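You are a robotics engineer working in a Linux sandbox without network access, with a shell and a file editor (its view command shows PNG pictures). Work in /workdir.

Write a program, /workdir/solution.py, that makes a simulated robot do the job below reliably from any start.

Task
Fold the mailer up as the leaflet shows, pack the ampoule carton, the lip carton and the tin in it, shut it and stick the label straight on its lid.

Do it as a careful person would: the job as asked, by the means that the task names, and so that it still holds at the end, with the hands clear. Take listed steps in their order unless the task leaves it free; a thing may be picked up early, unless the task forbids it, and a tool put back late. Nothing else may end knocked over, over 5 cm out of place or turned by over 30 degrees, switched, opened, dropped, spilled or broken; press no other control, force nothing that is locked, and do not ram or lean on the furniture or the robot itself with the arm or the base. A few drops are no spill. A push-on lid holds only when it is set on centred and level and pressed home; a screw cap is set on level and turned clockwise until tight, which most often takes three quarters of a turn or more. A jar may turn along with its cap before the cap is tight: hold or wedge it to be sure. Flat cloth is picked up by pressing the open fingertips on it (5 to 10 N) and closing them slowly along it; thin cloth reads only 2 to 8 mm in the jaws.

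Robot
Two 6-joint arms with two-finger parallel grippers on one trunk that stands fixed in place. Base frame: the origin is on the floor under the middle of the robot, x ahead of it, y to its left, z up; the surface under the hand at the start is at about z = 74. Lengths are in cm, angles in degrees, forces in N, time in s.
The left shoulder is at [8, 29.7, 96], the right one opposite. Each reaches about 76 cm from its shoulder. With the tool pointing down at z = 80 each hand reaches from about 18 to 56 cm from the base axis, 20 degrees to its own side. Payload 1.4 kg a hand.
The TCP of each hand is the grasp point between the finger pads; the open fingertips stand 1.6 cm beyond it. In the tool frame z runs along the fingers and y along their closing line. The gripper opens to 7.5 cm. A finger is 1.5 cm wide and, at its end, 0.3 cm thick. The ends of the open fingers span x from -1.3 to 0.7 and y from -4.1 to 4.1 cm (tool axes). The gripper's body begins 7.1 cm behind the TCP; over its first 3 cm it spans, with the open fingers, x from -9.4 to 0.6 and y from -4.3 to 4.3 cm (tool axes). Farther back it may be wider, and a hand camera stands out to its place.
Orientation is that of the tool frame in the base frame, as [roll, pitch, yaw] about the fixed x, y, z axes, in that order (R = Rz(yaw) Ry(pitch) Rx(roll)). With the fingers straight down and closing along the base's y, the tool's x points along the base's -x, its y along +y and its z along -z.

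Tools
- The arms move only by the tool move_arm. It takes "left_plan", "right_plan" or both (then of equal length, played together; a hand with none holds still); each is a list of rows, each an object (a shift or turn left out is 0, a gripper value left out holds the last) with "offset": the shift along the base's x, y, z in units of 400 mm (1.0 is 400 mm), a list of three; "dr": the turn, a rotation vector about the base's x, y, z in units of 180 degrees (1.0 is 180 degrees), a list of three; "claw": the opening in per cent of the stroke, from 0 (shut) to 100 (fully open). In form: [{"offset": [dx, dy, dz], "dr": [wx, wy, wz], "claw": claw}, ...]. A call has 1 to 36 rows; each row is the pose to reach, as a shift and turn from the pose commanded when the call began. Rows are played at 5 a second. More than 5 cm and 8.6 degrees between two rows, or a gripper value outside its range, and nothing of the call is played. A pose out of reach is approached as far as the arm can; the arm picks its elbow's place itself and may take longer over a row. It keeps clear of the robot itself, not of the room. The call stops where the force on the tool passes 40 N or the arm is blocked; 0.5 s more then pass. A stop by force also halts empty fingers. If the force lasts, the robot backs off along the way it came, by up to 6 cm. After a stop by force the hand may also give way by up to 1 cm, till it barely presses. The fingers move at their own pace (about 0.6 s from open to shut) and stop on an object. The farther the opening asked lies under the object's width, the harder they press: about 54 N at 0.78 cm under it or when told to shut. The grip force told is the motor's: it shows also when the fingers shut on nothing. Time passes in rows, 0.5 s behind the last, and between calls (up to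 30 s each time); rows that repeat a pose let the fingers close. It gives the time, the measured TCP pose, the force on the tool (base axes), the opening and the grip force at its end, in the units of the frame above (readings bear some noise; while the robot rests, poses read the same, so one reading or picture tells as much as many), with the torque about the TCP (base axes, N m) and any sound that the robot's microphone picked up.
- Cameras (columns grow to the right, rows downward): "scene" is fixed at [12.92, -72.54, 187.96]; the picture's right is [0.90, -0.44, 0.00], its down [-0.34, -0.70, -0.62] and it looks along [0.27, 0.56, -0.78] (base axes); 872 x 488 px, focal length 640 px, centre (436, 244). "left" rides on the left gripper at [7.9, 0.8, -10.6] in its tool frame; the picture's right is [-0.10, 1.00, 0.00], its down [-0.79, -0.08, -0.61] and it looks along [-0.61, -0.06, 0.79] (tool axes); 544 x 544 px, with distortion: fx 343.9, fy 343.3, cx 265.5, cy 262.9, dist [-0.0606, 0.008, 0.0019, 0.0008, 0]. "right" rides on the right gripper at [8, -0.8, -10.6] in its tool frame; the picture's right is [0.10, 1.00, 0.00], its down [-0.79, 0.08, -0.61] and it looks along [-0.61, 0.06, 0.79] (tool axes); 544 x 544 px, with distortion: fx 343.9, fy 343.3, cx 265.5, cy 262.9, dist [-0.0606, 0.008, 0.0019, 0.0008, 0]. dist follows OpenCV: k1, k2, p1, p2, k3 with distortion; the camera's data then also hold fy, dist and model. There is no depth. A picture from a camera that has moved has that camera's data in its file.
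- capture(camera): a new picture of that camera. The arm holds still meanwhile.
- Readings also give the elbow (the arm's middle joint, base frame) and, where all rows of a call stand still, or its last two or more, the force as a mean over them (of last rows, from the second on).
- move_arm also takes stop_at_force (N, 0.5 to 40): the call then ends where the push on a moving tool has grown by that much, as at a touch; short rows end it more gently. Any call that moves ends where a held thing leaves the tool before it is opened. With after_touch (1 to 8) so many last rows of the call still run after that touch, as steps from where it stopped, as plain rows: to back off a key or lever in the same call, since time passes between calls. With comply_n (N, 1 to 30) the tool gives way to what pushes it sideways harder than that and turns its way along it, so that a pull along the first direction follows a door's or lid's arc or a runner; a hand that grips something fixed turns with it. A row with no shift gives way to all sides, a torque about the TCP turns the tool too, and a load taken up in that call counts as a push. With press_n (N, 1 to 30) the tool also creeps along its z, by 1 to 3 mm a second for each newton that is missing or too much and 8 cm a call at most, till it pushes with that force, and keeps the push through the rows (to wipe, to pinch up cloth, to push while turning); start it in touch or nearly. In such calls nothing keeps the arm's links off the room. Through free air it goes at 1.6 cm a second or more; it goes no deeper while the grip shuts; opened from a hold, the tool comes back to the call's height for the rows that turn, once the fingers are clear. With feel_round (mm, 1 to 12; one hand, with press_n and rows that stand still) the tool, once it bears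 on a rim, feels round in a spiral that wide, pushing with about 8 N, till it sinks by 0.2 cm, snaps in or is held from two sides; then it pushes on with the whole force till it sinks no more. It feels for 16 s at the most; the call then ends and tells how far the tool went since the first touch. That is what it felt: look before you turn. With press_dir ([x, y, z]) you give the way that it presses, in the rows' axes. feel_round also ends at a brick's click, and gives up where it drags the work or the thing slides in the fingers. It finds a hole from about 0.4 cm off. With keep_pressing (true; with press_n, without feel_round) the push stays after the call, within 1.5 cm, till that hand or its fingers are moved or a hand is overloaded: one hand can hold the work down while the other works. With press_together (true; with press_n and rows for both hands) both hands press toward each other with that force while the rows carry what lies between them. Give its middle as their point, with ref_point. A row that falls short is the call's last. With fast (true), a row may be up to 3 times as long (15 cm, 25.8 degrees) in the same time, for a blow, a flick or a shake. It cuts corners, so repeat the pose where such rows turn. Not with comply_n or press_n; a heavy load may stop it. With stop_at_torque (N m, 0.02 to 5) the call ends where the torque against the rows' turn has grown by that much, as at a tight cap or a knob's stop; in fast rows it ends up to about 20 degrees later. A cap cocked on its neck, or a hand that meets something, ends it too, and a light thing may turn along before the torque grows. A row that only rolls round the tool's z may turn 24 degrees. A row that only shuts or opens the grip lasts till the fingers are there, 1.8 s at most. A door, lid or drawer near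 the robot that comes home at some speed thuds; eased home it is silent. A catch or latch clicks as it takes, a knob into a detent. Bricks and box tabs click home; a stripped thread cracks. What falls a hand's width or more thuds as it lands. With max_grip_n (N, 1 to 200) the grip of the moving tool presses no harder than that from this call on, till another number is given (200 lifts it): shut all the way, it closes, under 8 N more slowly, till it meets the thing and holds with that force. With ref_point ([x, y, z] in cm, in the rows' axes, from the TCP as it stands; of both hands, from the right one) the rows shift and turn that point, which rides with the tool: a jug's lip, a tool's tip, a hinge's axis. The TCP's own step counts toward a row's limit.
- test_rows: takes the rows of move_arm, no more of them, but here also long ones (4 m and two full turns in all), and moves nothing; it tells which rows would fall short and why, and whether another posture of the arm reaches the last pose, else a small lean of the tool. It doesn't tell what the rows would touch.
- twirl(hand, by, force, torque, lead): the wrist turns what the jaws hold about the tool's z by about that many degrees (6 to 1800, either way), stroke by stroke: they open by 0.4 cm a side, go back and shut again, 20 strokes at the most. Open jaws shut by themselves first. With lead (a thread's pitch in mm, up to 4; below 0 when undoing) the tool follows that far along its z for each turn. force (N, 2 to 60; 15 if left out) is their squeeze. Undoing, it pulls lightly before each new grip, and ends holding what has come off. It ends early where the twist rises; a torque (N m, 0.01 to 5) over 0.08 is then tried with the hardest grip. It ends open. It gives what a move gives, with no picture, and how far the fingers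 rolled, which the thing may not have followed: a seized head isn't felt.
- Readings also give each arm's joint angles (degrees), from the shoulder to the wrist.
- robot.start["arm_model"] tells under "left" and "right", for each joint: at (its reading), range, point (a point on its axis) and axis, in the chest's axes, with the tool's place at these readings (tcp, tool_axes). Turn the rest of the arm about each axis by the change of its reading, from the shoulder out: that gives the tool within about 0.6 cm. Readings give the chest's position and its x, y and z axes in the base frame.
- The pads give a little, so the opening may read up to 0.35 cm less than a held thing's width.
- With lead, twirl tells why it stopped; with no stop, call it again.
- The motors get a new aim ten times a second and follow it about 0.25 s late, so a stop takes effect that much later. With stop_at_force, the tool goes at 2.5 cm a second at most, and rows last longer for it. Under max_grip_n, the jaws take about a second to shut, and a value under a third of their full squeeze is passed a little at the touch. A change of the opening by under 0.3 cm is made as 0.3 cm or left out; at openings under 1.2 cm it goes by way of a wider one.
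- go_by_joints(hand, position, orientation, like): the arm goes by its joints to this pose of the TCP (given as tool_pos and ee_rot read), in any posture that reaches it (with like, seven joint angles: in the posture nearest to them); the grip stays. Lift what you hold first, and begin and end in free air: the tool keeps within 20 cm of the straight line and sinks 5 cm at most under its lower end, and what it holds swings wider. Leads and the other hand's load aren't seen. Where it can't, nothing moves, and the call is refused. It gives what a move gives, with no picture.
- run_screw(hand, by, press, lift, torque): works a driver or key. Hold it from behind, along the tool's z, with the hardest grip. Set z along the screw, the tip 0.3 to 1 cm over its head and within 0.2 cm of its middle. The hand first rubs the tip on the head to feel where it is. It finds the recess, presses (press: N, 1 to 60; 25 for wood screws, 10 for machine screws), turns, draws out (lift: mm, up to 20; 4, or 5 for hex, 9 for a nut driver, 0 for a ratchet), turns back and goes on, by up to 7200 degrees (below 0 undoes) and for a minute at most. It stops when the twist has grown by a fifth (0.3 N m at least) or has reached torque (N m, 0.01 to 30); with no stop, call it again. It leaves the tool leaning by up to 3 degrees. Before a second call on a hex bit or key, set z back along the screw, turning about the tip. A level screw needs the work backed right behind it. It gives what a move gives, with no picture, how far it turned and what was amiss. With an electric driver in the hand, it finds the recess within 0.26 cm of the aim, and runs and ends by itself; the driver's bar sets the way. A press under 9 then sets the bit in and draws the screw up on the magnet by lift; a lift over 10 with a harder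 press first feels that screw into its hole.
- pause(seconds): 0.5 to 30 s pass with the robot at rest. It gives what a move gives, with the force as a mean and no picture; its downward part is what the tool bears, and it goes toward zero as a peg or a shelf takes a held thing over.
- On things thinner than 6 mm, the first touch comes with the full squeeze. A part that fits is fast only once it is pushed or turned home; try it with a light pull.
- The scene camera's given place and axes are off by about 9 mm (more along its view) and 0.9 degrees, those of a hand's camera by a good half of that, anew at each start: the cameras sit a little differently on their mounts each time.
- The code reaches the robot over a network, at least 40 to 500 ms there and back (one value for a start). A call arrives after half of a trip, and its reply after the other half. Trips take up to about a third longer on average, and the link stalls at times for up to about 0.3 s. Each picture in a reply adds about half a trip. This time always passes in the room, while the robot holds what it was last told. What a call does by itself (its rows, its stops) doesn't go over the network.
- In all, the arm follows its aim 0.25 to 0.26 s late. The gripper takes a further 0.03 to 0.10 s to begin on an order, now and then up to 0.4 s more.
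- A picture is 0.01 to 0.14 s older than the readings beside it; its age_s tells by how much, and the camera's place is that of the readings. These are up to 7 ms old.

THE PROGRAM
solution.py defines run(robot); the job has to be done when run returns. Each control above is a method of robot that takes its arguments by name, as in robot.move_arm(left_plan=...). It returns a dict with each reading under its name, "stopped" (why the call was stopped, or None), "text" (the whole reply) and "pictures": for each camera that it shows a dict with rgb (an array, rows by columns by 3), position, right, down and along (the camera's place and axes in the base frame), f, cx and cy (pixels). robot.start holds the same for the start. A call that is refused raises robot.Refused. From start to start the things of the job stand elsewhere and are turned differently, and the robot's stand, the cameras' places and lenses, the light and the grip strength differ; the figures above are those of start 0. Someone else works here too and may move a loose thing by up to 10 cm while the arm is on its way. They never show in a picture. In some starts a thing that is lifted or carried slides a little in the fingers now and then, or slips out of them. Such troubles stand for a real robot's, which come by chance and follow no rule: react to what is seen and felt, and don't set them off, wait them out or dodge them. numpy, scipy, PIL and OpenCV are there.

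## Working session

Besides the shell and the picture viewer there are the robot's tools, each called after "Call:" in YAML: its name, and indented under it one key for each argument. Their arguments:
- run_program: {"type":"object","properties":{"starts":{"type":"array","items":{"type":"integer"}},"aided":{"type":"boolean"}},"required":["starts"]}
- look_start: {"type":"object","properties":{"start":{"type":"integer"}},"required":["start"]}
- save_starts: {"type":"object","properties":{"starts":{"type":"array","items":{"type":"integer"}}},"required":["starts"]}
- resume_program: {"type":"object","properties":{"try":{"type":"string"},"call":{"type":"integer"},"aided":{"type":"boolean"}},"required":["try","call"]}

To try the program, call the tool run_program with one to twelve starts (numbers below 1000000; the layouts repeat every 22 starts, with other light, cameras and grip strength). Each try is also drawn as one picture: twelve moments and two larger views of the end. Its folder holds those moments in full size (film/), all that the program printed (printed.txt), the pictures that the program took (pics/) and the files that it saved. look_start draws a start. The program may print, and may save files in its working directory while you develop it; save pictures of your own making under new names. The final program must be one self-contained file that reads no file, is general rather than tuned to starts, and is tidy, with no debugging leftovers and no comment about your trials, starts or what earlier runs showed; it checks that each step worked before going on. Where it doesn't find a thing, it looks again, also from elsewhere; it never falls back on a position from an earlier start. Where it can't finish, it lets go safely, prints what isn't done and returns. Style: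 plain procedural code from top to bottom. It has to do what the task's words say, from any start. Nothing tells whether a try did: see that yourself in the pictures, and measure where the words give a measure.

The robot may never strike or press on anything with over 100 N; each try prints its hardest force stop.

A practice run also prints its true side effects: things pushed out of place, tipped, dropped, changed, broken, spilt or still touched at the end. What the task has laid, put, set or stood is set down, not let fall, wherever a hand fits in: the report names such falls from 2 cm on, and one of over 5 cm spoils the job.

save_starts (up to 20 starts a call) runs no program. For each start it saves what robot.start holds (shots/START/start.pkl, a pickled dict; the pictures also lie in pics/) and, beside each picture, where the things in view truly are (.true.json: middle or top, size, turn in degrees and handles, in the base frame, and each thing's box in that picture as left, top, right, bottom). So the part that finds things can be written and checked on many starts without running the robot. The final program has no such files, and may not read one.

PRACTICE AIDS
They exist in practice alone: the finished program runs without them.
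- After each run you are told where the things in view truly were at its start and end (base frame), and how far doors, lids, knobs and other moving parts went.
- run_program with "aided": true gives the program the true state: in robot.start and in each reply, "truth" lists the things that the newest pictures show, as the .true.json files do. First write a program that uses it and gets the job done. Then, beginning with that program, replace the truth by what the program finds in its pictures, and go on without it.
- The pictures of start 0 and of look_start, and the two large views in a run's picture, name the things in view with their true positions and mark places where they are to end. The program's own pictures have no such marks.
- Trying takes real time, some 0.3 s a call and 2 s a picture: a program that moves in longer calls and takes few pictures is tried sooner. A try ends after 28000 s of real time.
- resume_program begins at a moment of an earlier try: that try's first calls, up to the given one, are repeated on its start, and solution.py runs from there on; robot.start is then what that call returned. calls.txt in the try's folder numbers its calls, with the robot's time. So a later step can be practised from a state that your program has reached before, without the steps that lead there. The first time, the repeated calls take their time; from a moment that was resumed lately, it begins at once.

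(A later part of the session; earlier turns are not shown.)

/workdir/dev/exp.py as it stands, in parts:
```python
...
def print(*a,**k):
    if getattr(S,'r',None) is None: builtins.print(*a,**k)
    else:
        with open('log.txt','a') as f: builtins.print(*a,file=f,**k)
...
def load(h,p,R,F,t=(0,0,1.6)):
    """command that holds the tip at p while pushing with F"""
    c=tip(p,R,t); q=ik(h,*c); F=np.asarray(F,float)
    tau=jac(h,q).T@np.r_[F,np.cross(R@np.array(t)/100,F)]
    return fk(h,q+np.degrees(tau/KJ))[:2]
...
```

View /workdir/v/a.png

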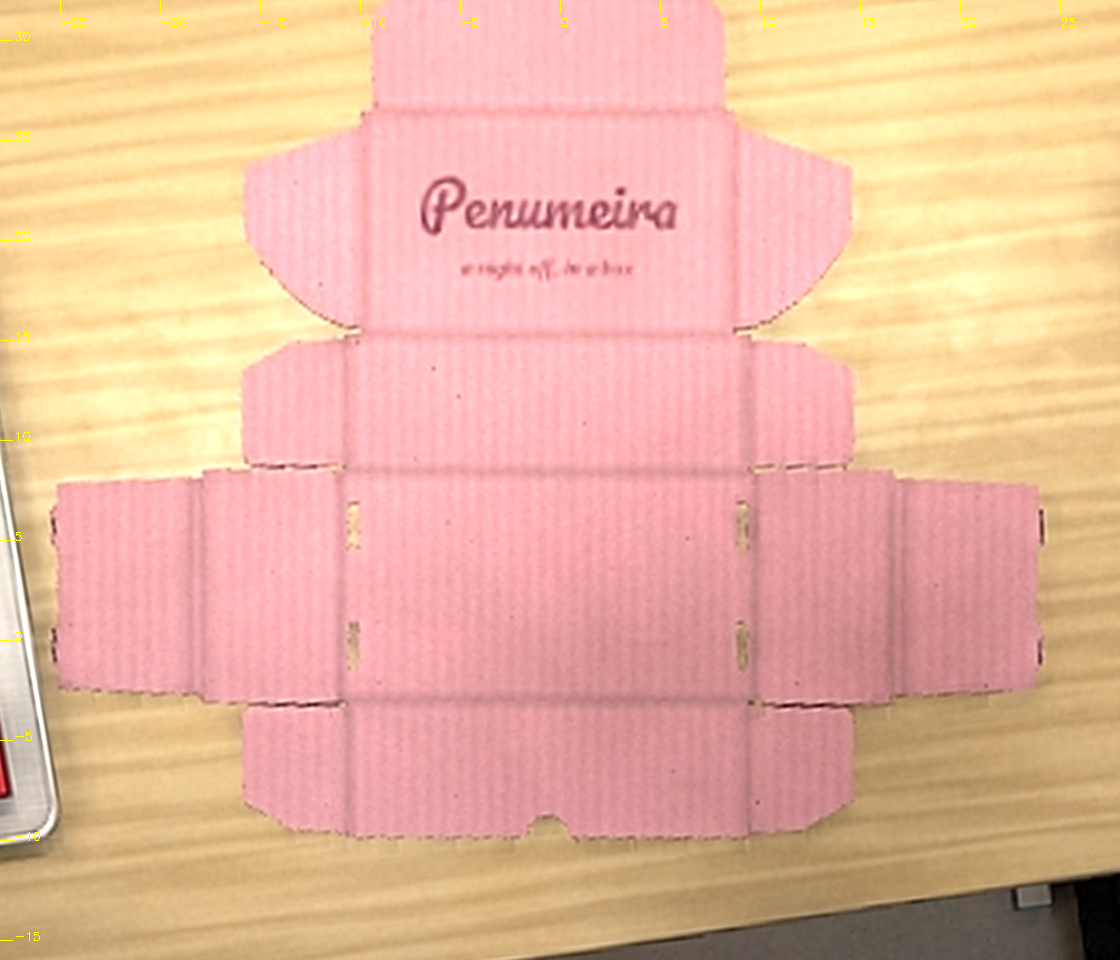

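```bash
cd /workdir && python3 - <<'E'
import pickle,json,numpy as np
for s in (0,5,6,11,20,21):
    st=pickle.load(open(f'shots/{s}/start.pkl','rb'))
    m=[t for t in json.load(open(f'shots/{s}/pics/000_scene.true.json'))['things'] if t['name']=='mailer']
    print(s,st['chest position'],st['chest axes'][0],st['left_tool_pos'],st['right_tool_pos'],m[0]['foot_top_z'],m[0]['size'])
print(list(st))
E
mkdir -p old && cp dev/*.py old/ && mkdir -p src && cat > src/10_arm.py <<'E'
"""Folds the mailer, packs the three goods in it, shuts it and sticks the label on its lid.

Lengths are in cm, angles in degrees and forces in N. Places on the mailer are given as
(u, v, z): u along the floor to the right, v toward the lid, z above the table. A hand's
strokes are written as for the right hand, and mirrored in u for the left.
"""
from collections import namedtuple
from itertools import product
from types import SimpleNamespace

import cv2
import numpy as np
from scipy.optimize import least_squares
from scipy.spatial import cKDTree
from scipy.spatial.transform import Rotation

HANDS = ('left', 'right')
OTHER = {'left': 'right', 'right': 'left'}
OUTWARD = {'left': -1, 'right': 1}
TABLE = 74.0
X, Y, Z = np.eye(3)
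S = SimpleNamespace()


class Failed(Exception):
    """A step that could not be done."""


# ---------------------------------------------------------------- geometry

def about(axis, degrees):
    return Rotation.from_rotvec(np.multiply.outer(degrees, axis), degrees=True).as_matrix()


def turn_between(a, b):
    """The rotation vector, in degrees, that takes orientation a to b."""
    return Rotation.from_matrix(b @ np.swapaxes(a, -1, -2)).as_rotvec(degrees=True)


def turned(vector):
    return Rotation.from_rotvec(vector, degrees=True).as_matrix()


def cos_sin(degrees):
    return np.cos(np.radians(degrees)), np.sin(np.radians(degrees))


def wrap(degrees, period=360):
    return (degrees + period / 2) % period - period / 2


def length(vectors):
    return np.linalg.norm(vectors, axis=-1)


# ---------------------------------------------------------------- the arms

LIMITS = np.array([[-148, 173], [-88, 118], [22, 175], [-88, 88], [2, 178], [-118, 118]], float)
STIFFNESS = np.array([80, 80, 80, 10, 10, 10.0])
JOINT_FRICTION = np.array([0.3, 0.9, 0.55, 0.45, 0.4, 0.4])
TOOL_DOWN = np.diag([-1.0, 1.0, -1.0])
FINGERTIP = 1.6
WRIST_TO_TIP = np.array([4.4, 0, 16.63 + FINGERTIP])
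FULL_GAP = 7.5
BEAM = (16.3, 88.7)


def row_of_balls(link, first, last, radius, count):
    return [(link, *centre, radius) for centre in np.linspace(first, last, count)]


# Link (upper arm, forearm, wrist, hand), centre in that link's frame and radius.
ARM_BALLS = np.array(
    row_of_balls(0, (0, 0, 13), (0, 0, 26.4), 4.2, 3)
    + row_of_balls(1, (0, 0, 0), (2.3, 0, 6), 5.5, 2)
    + row_of_balls(1, (4, 0, 7), (21, 0, 5), 3.2, 6)
    + row_of_balls(1, (24.6, 0, 6), (24.6, 0, 6), 4.6, 1)
    + row_of_balls(2, (0.4, 0, 6), (4.5, 0, 2.6), 2.9, 3)
    + row_of_balls(2, (5, 0, 0), (7.2, 0, -1.2), 2.8, 2)
    + row_of_balls(2, (7.5, 0, 1), (7.5, 0, 2.4), 2.6, 2)
    + row_of_balls(3, (-4.4, 0, -19.6), (-4.4, 0, -13.6), 3.0, 3)
    + row_of_balls(3, (-8, -2.9, -10.2), (-0.8, -2.9, -10.2), 1.6, 4)
    + row_of_balls(3, (-8, 2.9, -10.2), (-0.8, 2.9, -10.2), 1.6, 4)
    + row_of_balls(3, (-8, 0, -10.2), (-0.8, 0, -10.2), 1.6, 2)
    + row_of_balls(3, (1, 0, -13.1), (6, 0, -13.1), 1.2, 3)
    + row_of_balls(3, (8.5, 0, -13), (8.5, 0, -13), 2.2, 1))
# A finger as balls: x and z from its tip, and radius.
FINGER_BALLS = np.array([(0, -0.5, 0.5), (-0.4, -2, 0.7), (0, -4, 0.7), (-2.3, -4, 0.7),
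                         (-0.2, -6.6, 0.9), (-2.2, -6.6, 0.9), (-4.2, -6.6, 0.9)])

# A waypoint: the middle between the fingertips, the tool's axes, the push and the opening.
Way = namedtuple('Way', 'p R push gap')


def shoulder(hand):
    return np.array([6, -30.0 * OUTWARD[hand], 96])


def joints_for(hand, p, R):
    """Joint angles for stacks of fingertip poses; an elbow angle of zero marks those out of reach."""
    side = -OUTWARD[hand]
    wrist = p - R @ WRIST_TO_TIP - shoulder(hand)
    azimuth = np.degrees(np.arctan2(wrist[:, 1], wrist[:, 0]))
    pitch, roll, spin = Rotation.from_matrix(about(Z, -azimuth) @ R @ TOOL_DOWN).as_euler('YXZ', degrees=True).T
    out = length(wrist[:, :2]) - 2 + 7.4 * cos_sin(pitch)[1]
    up = wrist[:, 2] + 7.4 * cos_sin(pitch)[0]
    upper, fore = 26.4, np.hypot(24.5, 6)
    cosine = (out ** 2 + up ** 2 - upper ** 2 - fore ** 2) / (2 * upper * fore)
    bend = np.arccos(np.clip(cosine, -1, 1))
    second = np.degrees(np.arctan2(out, up) - np.arctan2(fore * np.sin(bend), upper + fore * np.cos(bend)))
    third = np.degrees(bend + np.arctan2(6, 24.5)) - 100 * np.maximum(cosine - 1, 0)
    return np.column_stack([-side * azimuth, second, third, pitch - second - third + 180, 90 + side * roll, side * spin])


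def link_frames(hand, q):
    """Origins and axes of the upper arm, the forearm, the wrist and the fingertips."""
    side = -OUTWARD[hand]
    swing = about(Z, -side * q[:, 0])
    upper = swing @ about(Y, q[:, 1])
    fore = upper @ about(Y, q[:, 2] - 90)
    wrist = fore @ about(Y, q[:, 3] - 90)
    tool = wrist @ about(X, side * (q[:, 4] - 90)) @ about(Z, side * q[:, 5]) @ TOOL_DOWN
    root = shoulder(hand) + swing @ [2, 0, 0]
    elbow = root + upper @ [0, 0, 26.4]
    joint = elbow + fore @ [24.5, 0, 6] + wrist @ [0, 0, -7.4]
    return np.stack([root, elbow, joint, joint + tool @ WRIST_TO_TIP], 1), np.stack([upper, fore, wrist, tool], 1)


def tip_poses(hand, q):
    origins, axes = link_frames(hand, q)
    return origins[:, 3], axes[:, 3]


def loaded_joints(hand, ways):
    """The joint angles of the waypoints, and those to command so that the soft joints give their push."""
    q = joints_for(hand, np.array([w.p for w in ways]), np.array([w.R for w in ways]))
    push = np.array([w.push for w in ways])
    if not push.any():
        return q, q
    here = tip_poses(hand, q)[0]
    levers = np.stack([tip_poses(hand, q + nudge)[0] - here for nudge in 0.01 * np.eye(6)], 1) / np.radians(0.01) / 100
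    return q, q + np.degrees(np.einsum('njk,nk->nj', levers, push) / STIFFNESS)


def limit_margin(q):
    return min((q - LIMITS[:, 0]).min(), (LIMITS[:, 1] - q).min())


def arm_balls(hand, q, gaps):
    """Centres (row, ball, xyz) and radii of the balls that fill the arm; the fingers' come last."""
    origins, axes = link_frames(hand, q)
    link = ARM_BALLS[:, 0].astype(int)
    centres = [origins[:, link] + np.einsum('nbij,bj->nbi', axes[:, link], ARM_BALLS[:, 1:4])]
    for side in (-1, 1):
        across = side * (np.asarray(gaps)[:, None] / 2 + 0.1 - 0.1 * FINGER_BALLS[:, 1])
        local = np.stack(np.broadcast_arrays(FINGER_BALLS[:, 0], across, FINGER_BALLS[:, 1]), -1)
        centres.append(origins[:, 3:] + np.einsum('nij,nbj->nbi', axes[:, 3], local))
    return np.concatenate(centres, 1), np.r_[ARM_BALLS[:, 4], FINGER_BALLS[:, 2], FINGER_BALLS[:, 2]]


def between(a, b, share):
    return Way(a.p + share * (b.p - a.p), turned(share * turn_between(a.R, b.R)) @ a.R,
               a.push + share * (b.push - a.push), a.gap + share * (b.gap - a.gap))


def steps_between(a, b, cm, degrees):
    return max(1, int(np.ceil(max(length(b.p - a.p) / cm, length(turn_between(a.R, b.R)) / degrees,
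                                  length(b.push - a.push) / 8, abs(b.gap - a.gap) / (1.2 * cm)))))


def filled(plans, cm, degrees):
    """The hands' waypoints with steps between them, in equal number for each hand."""
    dense = {hand: [ways[0]] for hand, ways in plans.items()}
    for k in range(1, len(next(iter(plans.values())))):
        count = max(steps_between(ways[k - 1], ways[k], cm, degrees) for ways in plans.values())
        for hand, ways in plans.items():
            dense[hand] += [between(ways[k - 1], ways[k], (i + 1) / count) for i in range(count)]
    return dense


# ---------------------------------------------------------------- moving

def reading(hand):
    """The fingertips' pose as the robot reads it."""
    R = Rotation.from_euler('xyz', S.reply[hand + '_ee_rot'], degrees=True).as_matrix()
    return Way(S.reply[hand + '_tool_pos'] + FINGERTIP * R[:, 2], R, np.zeros(3), S.reply[hand + '_finger_gap'])


def start_from_reading(hand, gap):
    S.aim[hand] = S.sent[hand] = reading(hand)._replace(gap=gap)
    S.lead[hand] = np.zeros(6)


def commands(hand, ways):
    """Poses to command for these waypoints, ahead of them by the load and by the joints' friction."""
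    q = loaded_joints(hand, ways)[1]
    if limit_margin(q[1:]) < -3:
        raise Failed(f'the {hand} hand cannot reach a place')
    leads = [S.lead[hand]]
    for step in np.diff(q, axis=0):
        leads.append(np.clip(leads[-1] + step / 0.25, -1, 1))
    S.lead[hand] = leads[-1]
    q = np.clip(q + np.array(leads) * JOINT_FRICTION, LIMITS[:, 0] + 0.5, LIMITS[:, 1] - 0.5)
    poses = [Way(p, R, np.zeros(3), w.gap) for p, R, w in zip(*tip_poses(hand, q), ways)]
    return [S.sent[hand]] + poses[1:]


def row_for(origin, way):
    shift = way.p - origin.p - FINGERTIP * (way.R[:, 2] - origin.R[:, 2])
    return {'offset': (shift / 40).tolist(), 'dr': (turn_between(origin.R, way.R) / 180).tolist(),
            'claw': float(np.clip(100 * way.gap / FULL_GAP, 0, 100))}


def move(plans, cm=3.5, degrees=7, settle=1, **options):
    """Takes the hands through their waypoints together. Tells whether they went without a stop."""
    dense = filled({hand: [S.aim[hand], *ways] for hand, ways in plans.items()}, cm, degrees)
    rows = filled({hand: commands(hand, ways) for hand, ways in dense.items()}, 4.6, 8.3)
    rows = {hand: ways[1:] + ways[-1:] * settle for hand, ways in rows.items()}
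    for first in range(0, len(next(iter(rows.values()))), 36):
        part = {hand: ways[first:first + 36] for hand, ways in rows.items()}
        S.reply = S.robot.move_arm(**{hand + '_plan': [row_for(S.sent[hand], w) for w in ways]
                                      for hand, ways in part.items()}, **options)
        if S.reply['stopped'] or 'out of reach' in S.reply['text']:
            for hand in part:
                start_from_reading(hand, S.aim[hand].gap)
            return False
        S.sent.update({hand: ways[-1] for hand, ways in part.items()})
    S.aim.update({hand: ways[-1] for hand, ways in plans.items()})
    return True


def stroke(hand, ways, cm=1.2, **options):
    if not move({hand: ways}, cm, **options):
        raise Failed(f'the {hand} hand was stopped on its way')


def grip(hand, gap, force=200, wait=0):
    stroke(hand, [S.aim[hand]._replace(gap=gap)], cm=FULL_GAP, settle=1 + round(5 * wait), max_grip_n=force)


def shifted(way, shift):
    return way._replace(p=way.p + shift, push=np.zeros(3))
E
cat > src/20_mailer.py <<'E'


# ---------------------------------------------------------------- the mailer

CARD = 0.3
FLOOR_U, FLOOR_V, WALL = 10.33, 5.65, 6.8
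EAR_U, TOP_U, INNER_U, FLAP_U = 10.0, 17.12, 17.8, 24.35
LID_V, TUCK_V, WING_U = 12.45, 23.38, 9.25
EAR = np.array([(EAR_U, 6.05), (15.1, 6.05), (15.1, 10.8), (12.75, 12.2), (EAR_U, 12.2)])
WING = np.array([(WING_U, 12.7), (9.9, 12.75), (11.3, 13.35), (13.0, 14.7), (14.4, 16.6), (15.05, 18.8),
                 (15.05, 20.7), (WING_U, 22.8)])

# A panel: the one it hangs on, a point of its hinge, the way it runs from there, and its flat outline.
Panel = namedtuple('Panel', 'parent hinge runs outline')


def rectangle(u0, u1, v0, v1):
    return np.array([(u0, v0), (u1, v0), (u1, v1), (u0, v1)])


def blank_panels():
    panels = {
        'floor': Panel(None, (0, 0), Y, rectangle(-FLOOR_U, FLOOR_U, -FLOOR_V, FLOOR_V)),
        'front wall': Panel('floor', (0, -FLOOR_V), -Y, rectangle(-EAR_U, EAR_U, -LID_V, -FLOOR_V)),
        'back wall': Panel('floor', (0, FLOOR_V), Y, rectangle(-EAR_U, EAR_U, FLOOR_V, LID_V)),
        'lid': Panel('back wall', (0, LID_V), Y, rectangle(-WING_U, WING_U, LID_V, TUCK_V)),
        'tuck flap': Panel('lid', (0, TUCK_V), Y, np.array([(-8.75, TUCK_V), (8.75, TUCK_V), (8.75, 27.5), (8.2, 28.9),
                                                           (6.8, 29.5), (-6.8, 29.5), (-8.2, 28.9), (-8.75, 27.5)]))}
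    for side, s in OUTWARD.items():
        for name, parent, hinge, outline in (
                ('front ear', 'front wall', EAR_U, EAR * (1, -1)),
                ('back ear', 'back wall', EAR_U, EAR),
                ('wing', 'lid', WING_U, WING),
                ('outer wall', 'floor', FLOOR_U, rectangle(FLOOR_U, TOP_U, -FLOOR_V, FLOOR_V)),
                ('wall top', side + ' outer wall', TOP_U, rectangle(TOP_U, INNER_U, -5.35, 5.35)),
                ('inner wall', side + ' wall top', INNER_U,
                 np.array([(INNER_U, -5.3), (FLAP_U, -4.95), (FLAP_U, 4.95), (INNER_U, 5.3)]))):
            panels[f'{side} {name}'] = Panel(parent, (s * hinge, 0), s * X, outline * (s, 1))
    return panels


PANELS = blank_panels()


def panel_frames(folds):
    """For each panel the turn and shift that take its flat outline to its place on the mailer."""
    frames = {None: (np.eye(3), CARD / 2 * Z)}
    for name, panel in PANELS.items():
        R, t = frames[panel.parent]
        fold, hinge = about(np.cross(panel.runs, Z), folds.get(name, 0.0)), np.array([*panel.hinge, 0])
        frames[name] = R @ fold, t + R @ (hinge - fold @ hinge)
    return frames


def grid_in(outline, step):
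    low, high = outline.min(0), outline.max(0)
    axes = [np.linspace(a, b, int(np.ceil((b - a) / step)) + 1) for a, b in zip(low, high)]
    contour = outline.astype(np.float32)
    return np.array([p for p in product(*axes) if cv2.pointPolygonTest(contour, p, True) > -0.2])


PANEL_POINTS = {name: grid_in(panel.outline, 1.3) for name, panel in PANELS.items()}


def placed(pose, points):
    """Points of a thing's own frame in the base frame, for its pose (x, y, yaw) on the table."""
    return np.asarray(points) @ about(Z, pose[2]).T + (pose[0], pose[1], TABLE)


def mailer_points(folds, without=()):
    frames = panel_frames(folds)
    return placed(S.mailer, np.vstack([points @ frames[name][0][:, :2].T + frames[name][1]
                                       for name, points in PANEL_POINTS.items() if name not in without]))


def tool(lean=0, forward=0, yaw=0, spin=0):
    """Tool axes on the mailer. At zero the fingers point down and close along u, with the camera in front.

    The hand leans out to its own side and the fingers point forward; a spin of 90 puts the camera outside.
    """
    return about(Z, -yaw) @ about(Y, lean) @ about(X, forward) @ about(Z, spin + 90) @ TOOL_DOWN


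def at(hand, place, R, gap=0.0, push=(0, 0, 0), finger=None):
    """A waypoint on the mailer, mirrored for the left hand.

    With finger (a direction), it is the tip of the finger on that side that comes to the place.
    """
    place = np.array(place, float)
    if finger is not None:
        place -= np.sign(R[:, 1] @ finger) * gap / 2 * R[:, 1]
    to_base = about(Z, S.mailer[2]) @ np.diag([OUTWARD[hand], 1, 1])
    return Way(placed(S.mailer, np.zeros(3)) + to_base @ place + S.slip[hand],
               S.twist[hand] @ to_base @ R @ np.diag([1, OUTWARD[hand], 1]), to_base @ np.array(push, float), gap)


def tip_on_mailer(hand):
    offset = reading(hand).p - S.slip[hand] - placed(S.mailer, np.zeros(3))
    return offset @ about(Z, S.mailer[2]) * (OUTWARD[hand], 1, 1)


# ---------------------------------------------------------------- choosing postures and routes

SIZES = {'tray': (13, 30, 2.2), 'feeder': (12, 11.8, 7.6), 'label': (6, 8, 7.6)}


def obstacles(without=(), sweeps=()):
    """Points of all that stands on the table, with the mailer also in the given further states of folding."""
    clouds = [mailer_points({**S.folds, **folds}, without) for folds in ({}, *sweeps)]
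    for name, (width, depth, height) in SIZES.items():
        if name in S.places and name not in without:
            top = grid_in(rectangle(-width / 2, width / 2, -depth / 2, depth / 2), 1.5)
            clouds += [placed(S.places[name], np.c_[top, np.full(len(top), z)]) for z in np.arange(height, 0, -2.5)]
    return cKDTree(np.vstack(clouds))


def swept(hand, ways):
    """The balls that the arm fills along these waypoints, as it stands and as it is commanded."""
    dense = filled({hand: list(ways)}, 4, 12)[hand]
    q, commanded = loaded_joints(hand, dense)
    gaps = [w.gap for w in dense]
    if commanded is not q:
        q, gaps = np.vstack([q, commanded]), gaps * 2
    centres, radii = arm_balls(hand, q, gaps)
    return SimpleNamespace(q=q, centres=centres, radii=radii, real=len(dense))


def room_for(arm, cloud, other, fingers):
    """The least room between an arm and the other arm, the robot's beam, the table and the things on it."""
    count = len(arm.radii) if fingers else len(ARM_BALLS)
    centres, radii = arm.centres[:arm.real, :count], arm.radii[:count]
    rooms = [(cloud.query(centres, distance_upper_bound=9)[0] - radii).min(), (centres[..., 2] - TABLE - radii).min()]
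    ahead, above = arm.centres[:, 5:, 0] - BEAM[0], arm.centres[:, 5:, 2] - BEAM[1]
    rooms.append((np.hypot(np.maximum(ahead, 0), np.maximum(above, 0)) - arm.radii[5:]).min())
    if other is not None:
        for radius in np.unique(other.radii):
            tree = cKDTree(other.centres[:, other.radii == radius].reshape(-1, 3))
            rooms.append((tree.query(arm.centres, distance_upper_bound=16)[0] - arm.radii).min() - radius - 0.5)
    return min(rooms)


def trouble(hand, ways, cloud, other, fingers=False):
    """A cost that grows as the waypoints near the joints' limits, a stretched arm or a collision."""
    arm = swept(hand, ways)
    margin = limit_margin(arm.q)
    if margin < 1:
        return 1000 - margin
    room = room_for(arm, cloud, other, fingers)
    return (max(7 - margin, 0) + 0.1 * max(55 - arm.q[:, 2].min(), 0)
            + 4 * max(1.5 - room, 0) + 30 * max(0.3 - room, 0))


def standing(hand):
    return swept(hand, [S.aim[hand]])


def choose(hand, make, cloud, other, **choices):
    """The arguments for make whose waypoints are the least trouble. Of each choice the first is liked best."""
    ranked = sorted(product(*(enumerate(values) for values in choices.values())), key=lambda c: sum(k for k, _ in c))
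    best, least = None, np.inf
    for combination in ranked:
        cost = 0.5 * sum(k for k, _ in combination)
        if cost >= least:
            break
        arguments = dict(zip(choices, (value for _, value in combination)))
        cost += trouble(hand, make(**arguments), cloud, other)
        if cost < least:
            best, least = arguments, cost
    if least >= 1000:
        raise Failed(f'the {hand} hand finds no posture for its work')
    return best


def by_joints(hand, nodes):
    """Waypoints that lead from node to node evenly in all joints."""
    q = joints_for(hand, np.array([w.p for w in nodes]), np.array([w.R for w in nodes]))
    ways = []
    for k, node in enumerate(nodes[1:]):
        count = steps_between(nodes[k], node, 3, 6)
        inner = tip_poses(hand, np.linspace(q[k], q[k + 1], count + 1))
        gaps = np.linspace(nodes[k].gap, node.gap, count + 1)
        ways += [Way(p, R, np.zeros(3), gap) for p, R, gap in zip(*inner, gaps)][1:-1] + [node]
    return ways


def parked(hand, gap):
    return Way(np.array([31, -27.0 * OUTWARD[hand], TABLE + 20]), about(Z, 180) @ TOOL_DOWN, np.zeros(3), gap)


def travel(hand, goal):
    """Goes through free air by the most direct route that keeps clear."""
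    here = shifted(S.aim[hand], 0)
    cloud, other = obstacles(), standing(OTHER[hand])
    toward_park = parked(hand, goal.gap).p - (here.p + goal.p) / 2
    detours = [np.zeros(3), 4 * Z, 8 * Z, 13 * Z, 0.4 * toward_park, 8 * Z - 6 * X, 0.8 * toward_park]
    best, least = None, np.inf
    for k, detour in enumerate(detours):
        nodes = [here, shifted(here, detour), shifted(goal, detour), goal] if k else [here, goal]
        ways = by_joints(hand, nodes)
        cost = 0.5 * k + trouble(hand, [here, *ways], cloud, other, fingers=True)
        if cost < least:
            best, least = ways, cost
        if least <= 0.5 * (k + 1):
            break
    stroke(hand, best, cm=4, degrees=8)


def park(hand):
    travel(hand, parked(hand, S.aim[hand].gap))
E
```

```text
0 [-0.01, 0.0, 96.0] [1.0, -0.0004, 0.0] [29.05, 26.12, 97.82] [29.58, -40.65, 95.46] [74.0, 74.3] [20.6, 11.3, 0.3]
5 [0.01, -0.0, 95.99] [1.0, -0.0004, 0.0] [25.13, 48.19, 95.45] [27.16, -44.62, 95.5] [74.0, 74.3] [20.6, 11.3, 0.3]
6 [0.01, 0.0, 95.99] [1.0, -0.0004, 0.0] [28.34, 43.08, 95.53] [29.09, -16.21, 98.29] [74.0, 74.3] [20.6, 11.3, 0.3]
11 [-0.01, 0.01, 95.99] [1.0, 0.0, 0.0] [30.22, 25.54, 102.8] [30.12, -39.75, 98.75] [74.0, 74.3] [20.6, 11.3, 0.3]
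20 [0.01, -0.0, 95.98] [1.0, 0.0, 0.0] [20.35, 52.08, 101.09] [27.12, -3.71, 98.79] [74.0, 74.3] [20.6, 11.3, 0.3]
21 [-0.03, -0.0, 95.99] [1.0, -0.0004, 0.0] [29.89, 26.01, 100.5] [26.53, -6.87, 97.82] [74.0, 74.3] [20.6, 11.3, 0.3]
['stopped', 'text', 'time_s', 'left_tool_pos', 'left_ee_rot', 'left_ft_force', 'left_moment', 'left_finger_gap', 'left_grasp_force', 'left_joint angles', 'left_elbow', 'right_tool_pos', 'right_ee_rot', 'right_ft_force', 'right_moment', 'right_finger_gap', 'right_grasp_force', 'right_joint angles', 'right_elbow', 'chest position', 'chest axes', 'pictures', 'arm_model']
```

```bash
cd /workdir && cat > v/top.py <<'E'
import json,pickle,numpy as np,cv2,sys
ims=[]
for s in range(22):
    st=pickle.load(open(f'shots/{s}/start.pkl','rb')); c=st['pictures']['scene']; N=2.4
    y,x=np.meshgrid(np.arange(60,-65,-1/N),np.arange(100,5,-1/N))
    X=np.stack([x,y,x*0+74.2],-1)-c['position']
    d=X@c['along']; px=c['cx']+c['f']*(X@c['right'])/d; py=c['cy']+c['f']*(X@c['down'])/d
    im=cv2.remap(c['rgb'][...,::-1],px.astype('f4'),py.astype('f4'),cv2.INTER_LINEAR)
    im=np.clip(im*(130/np.percentile(im,80)),0,255).astype('u1')
    for k in range(20,100,20): cv2.line(im,(0,int((100-k)*N)),(300,int((100-k)*N)),(0,255,255),1) if k in(20,80) else cv2.line(im,(0,int((100-k)*N)),(10,int((100-k)*N)),(0,255,255),1)
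    cv2.putText(im,str(s),(4,14),0,0.5,(0,255,255),1); ims.append(im)
ims+=[ims[0]*0]*3
cv2.imwrite('v/a.png',np.vstack([np.hstack(ims[k:k+5]) for k in range(0,25,5)]))
E
python3 v/top.py
```

```text
(no output)
```

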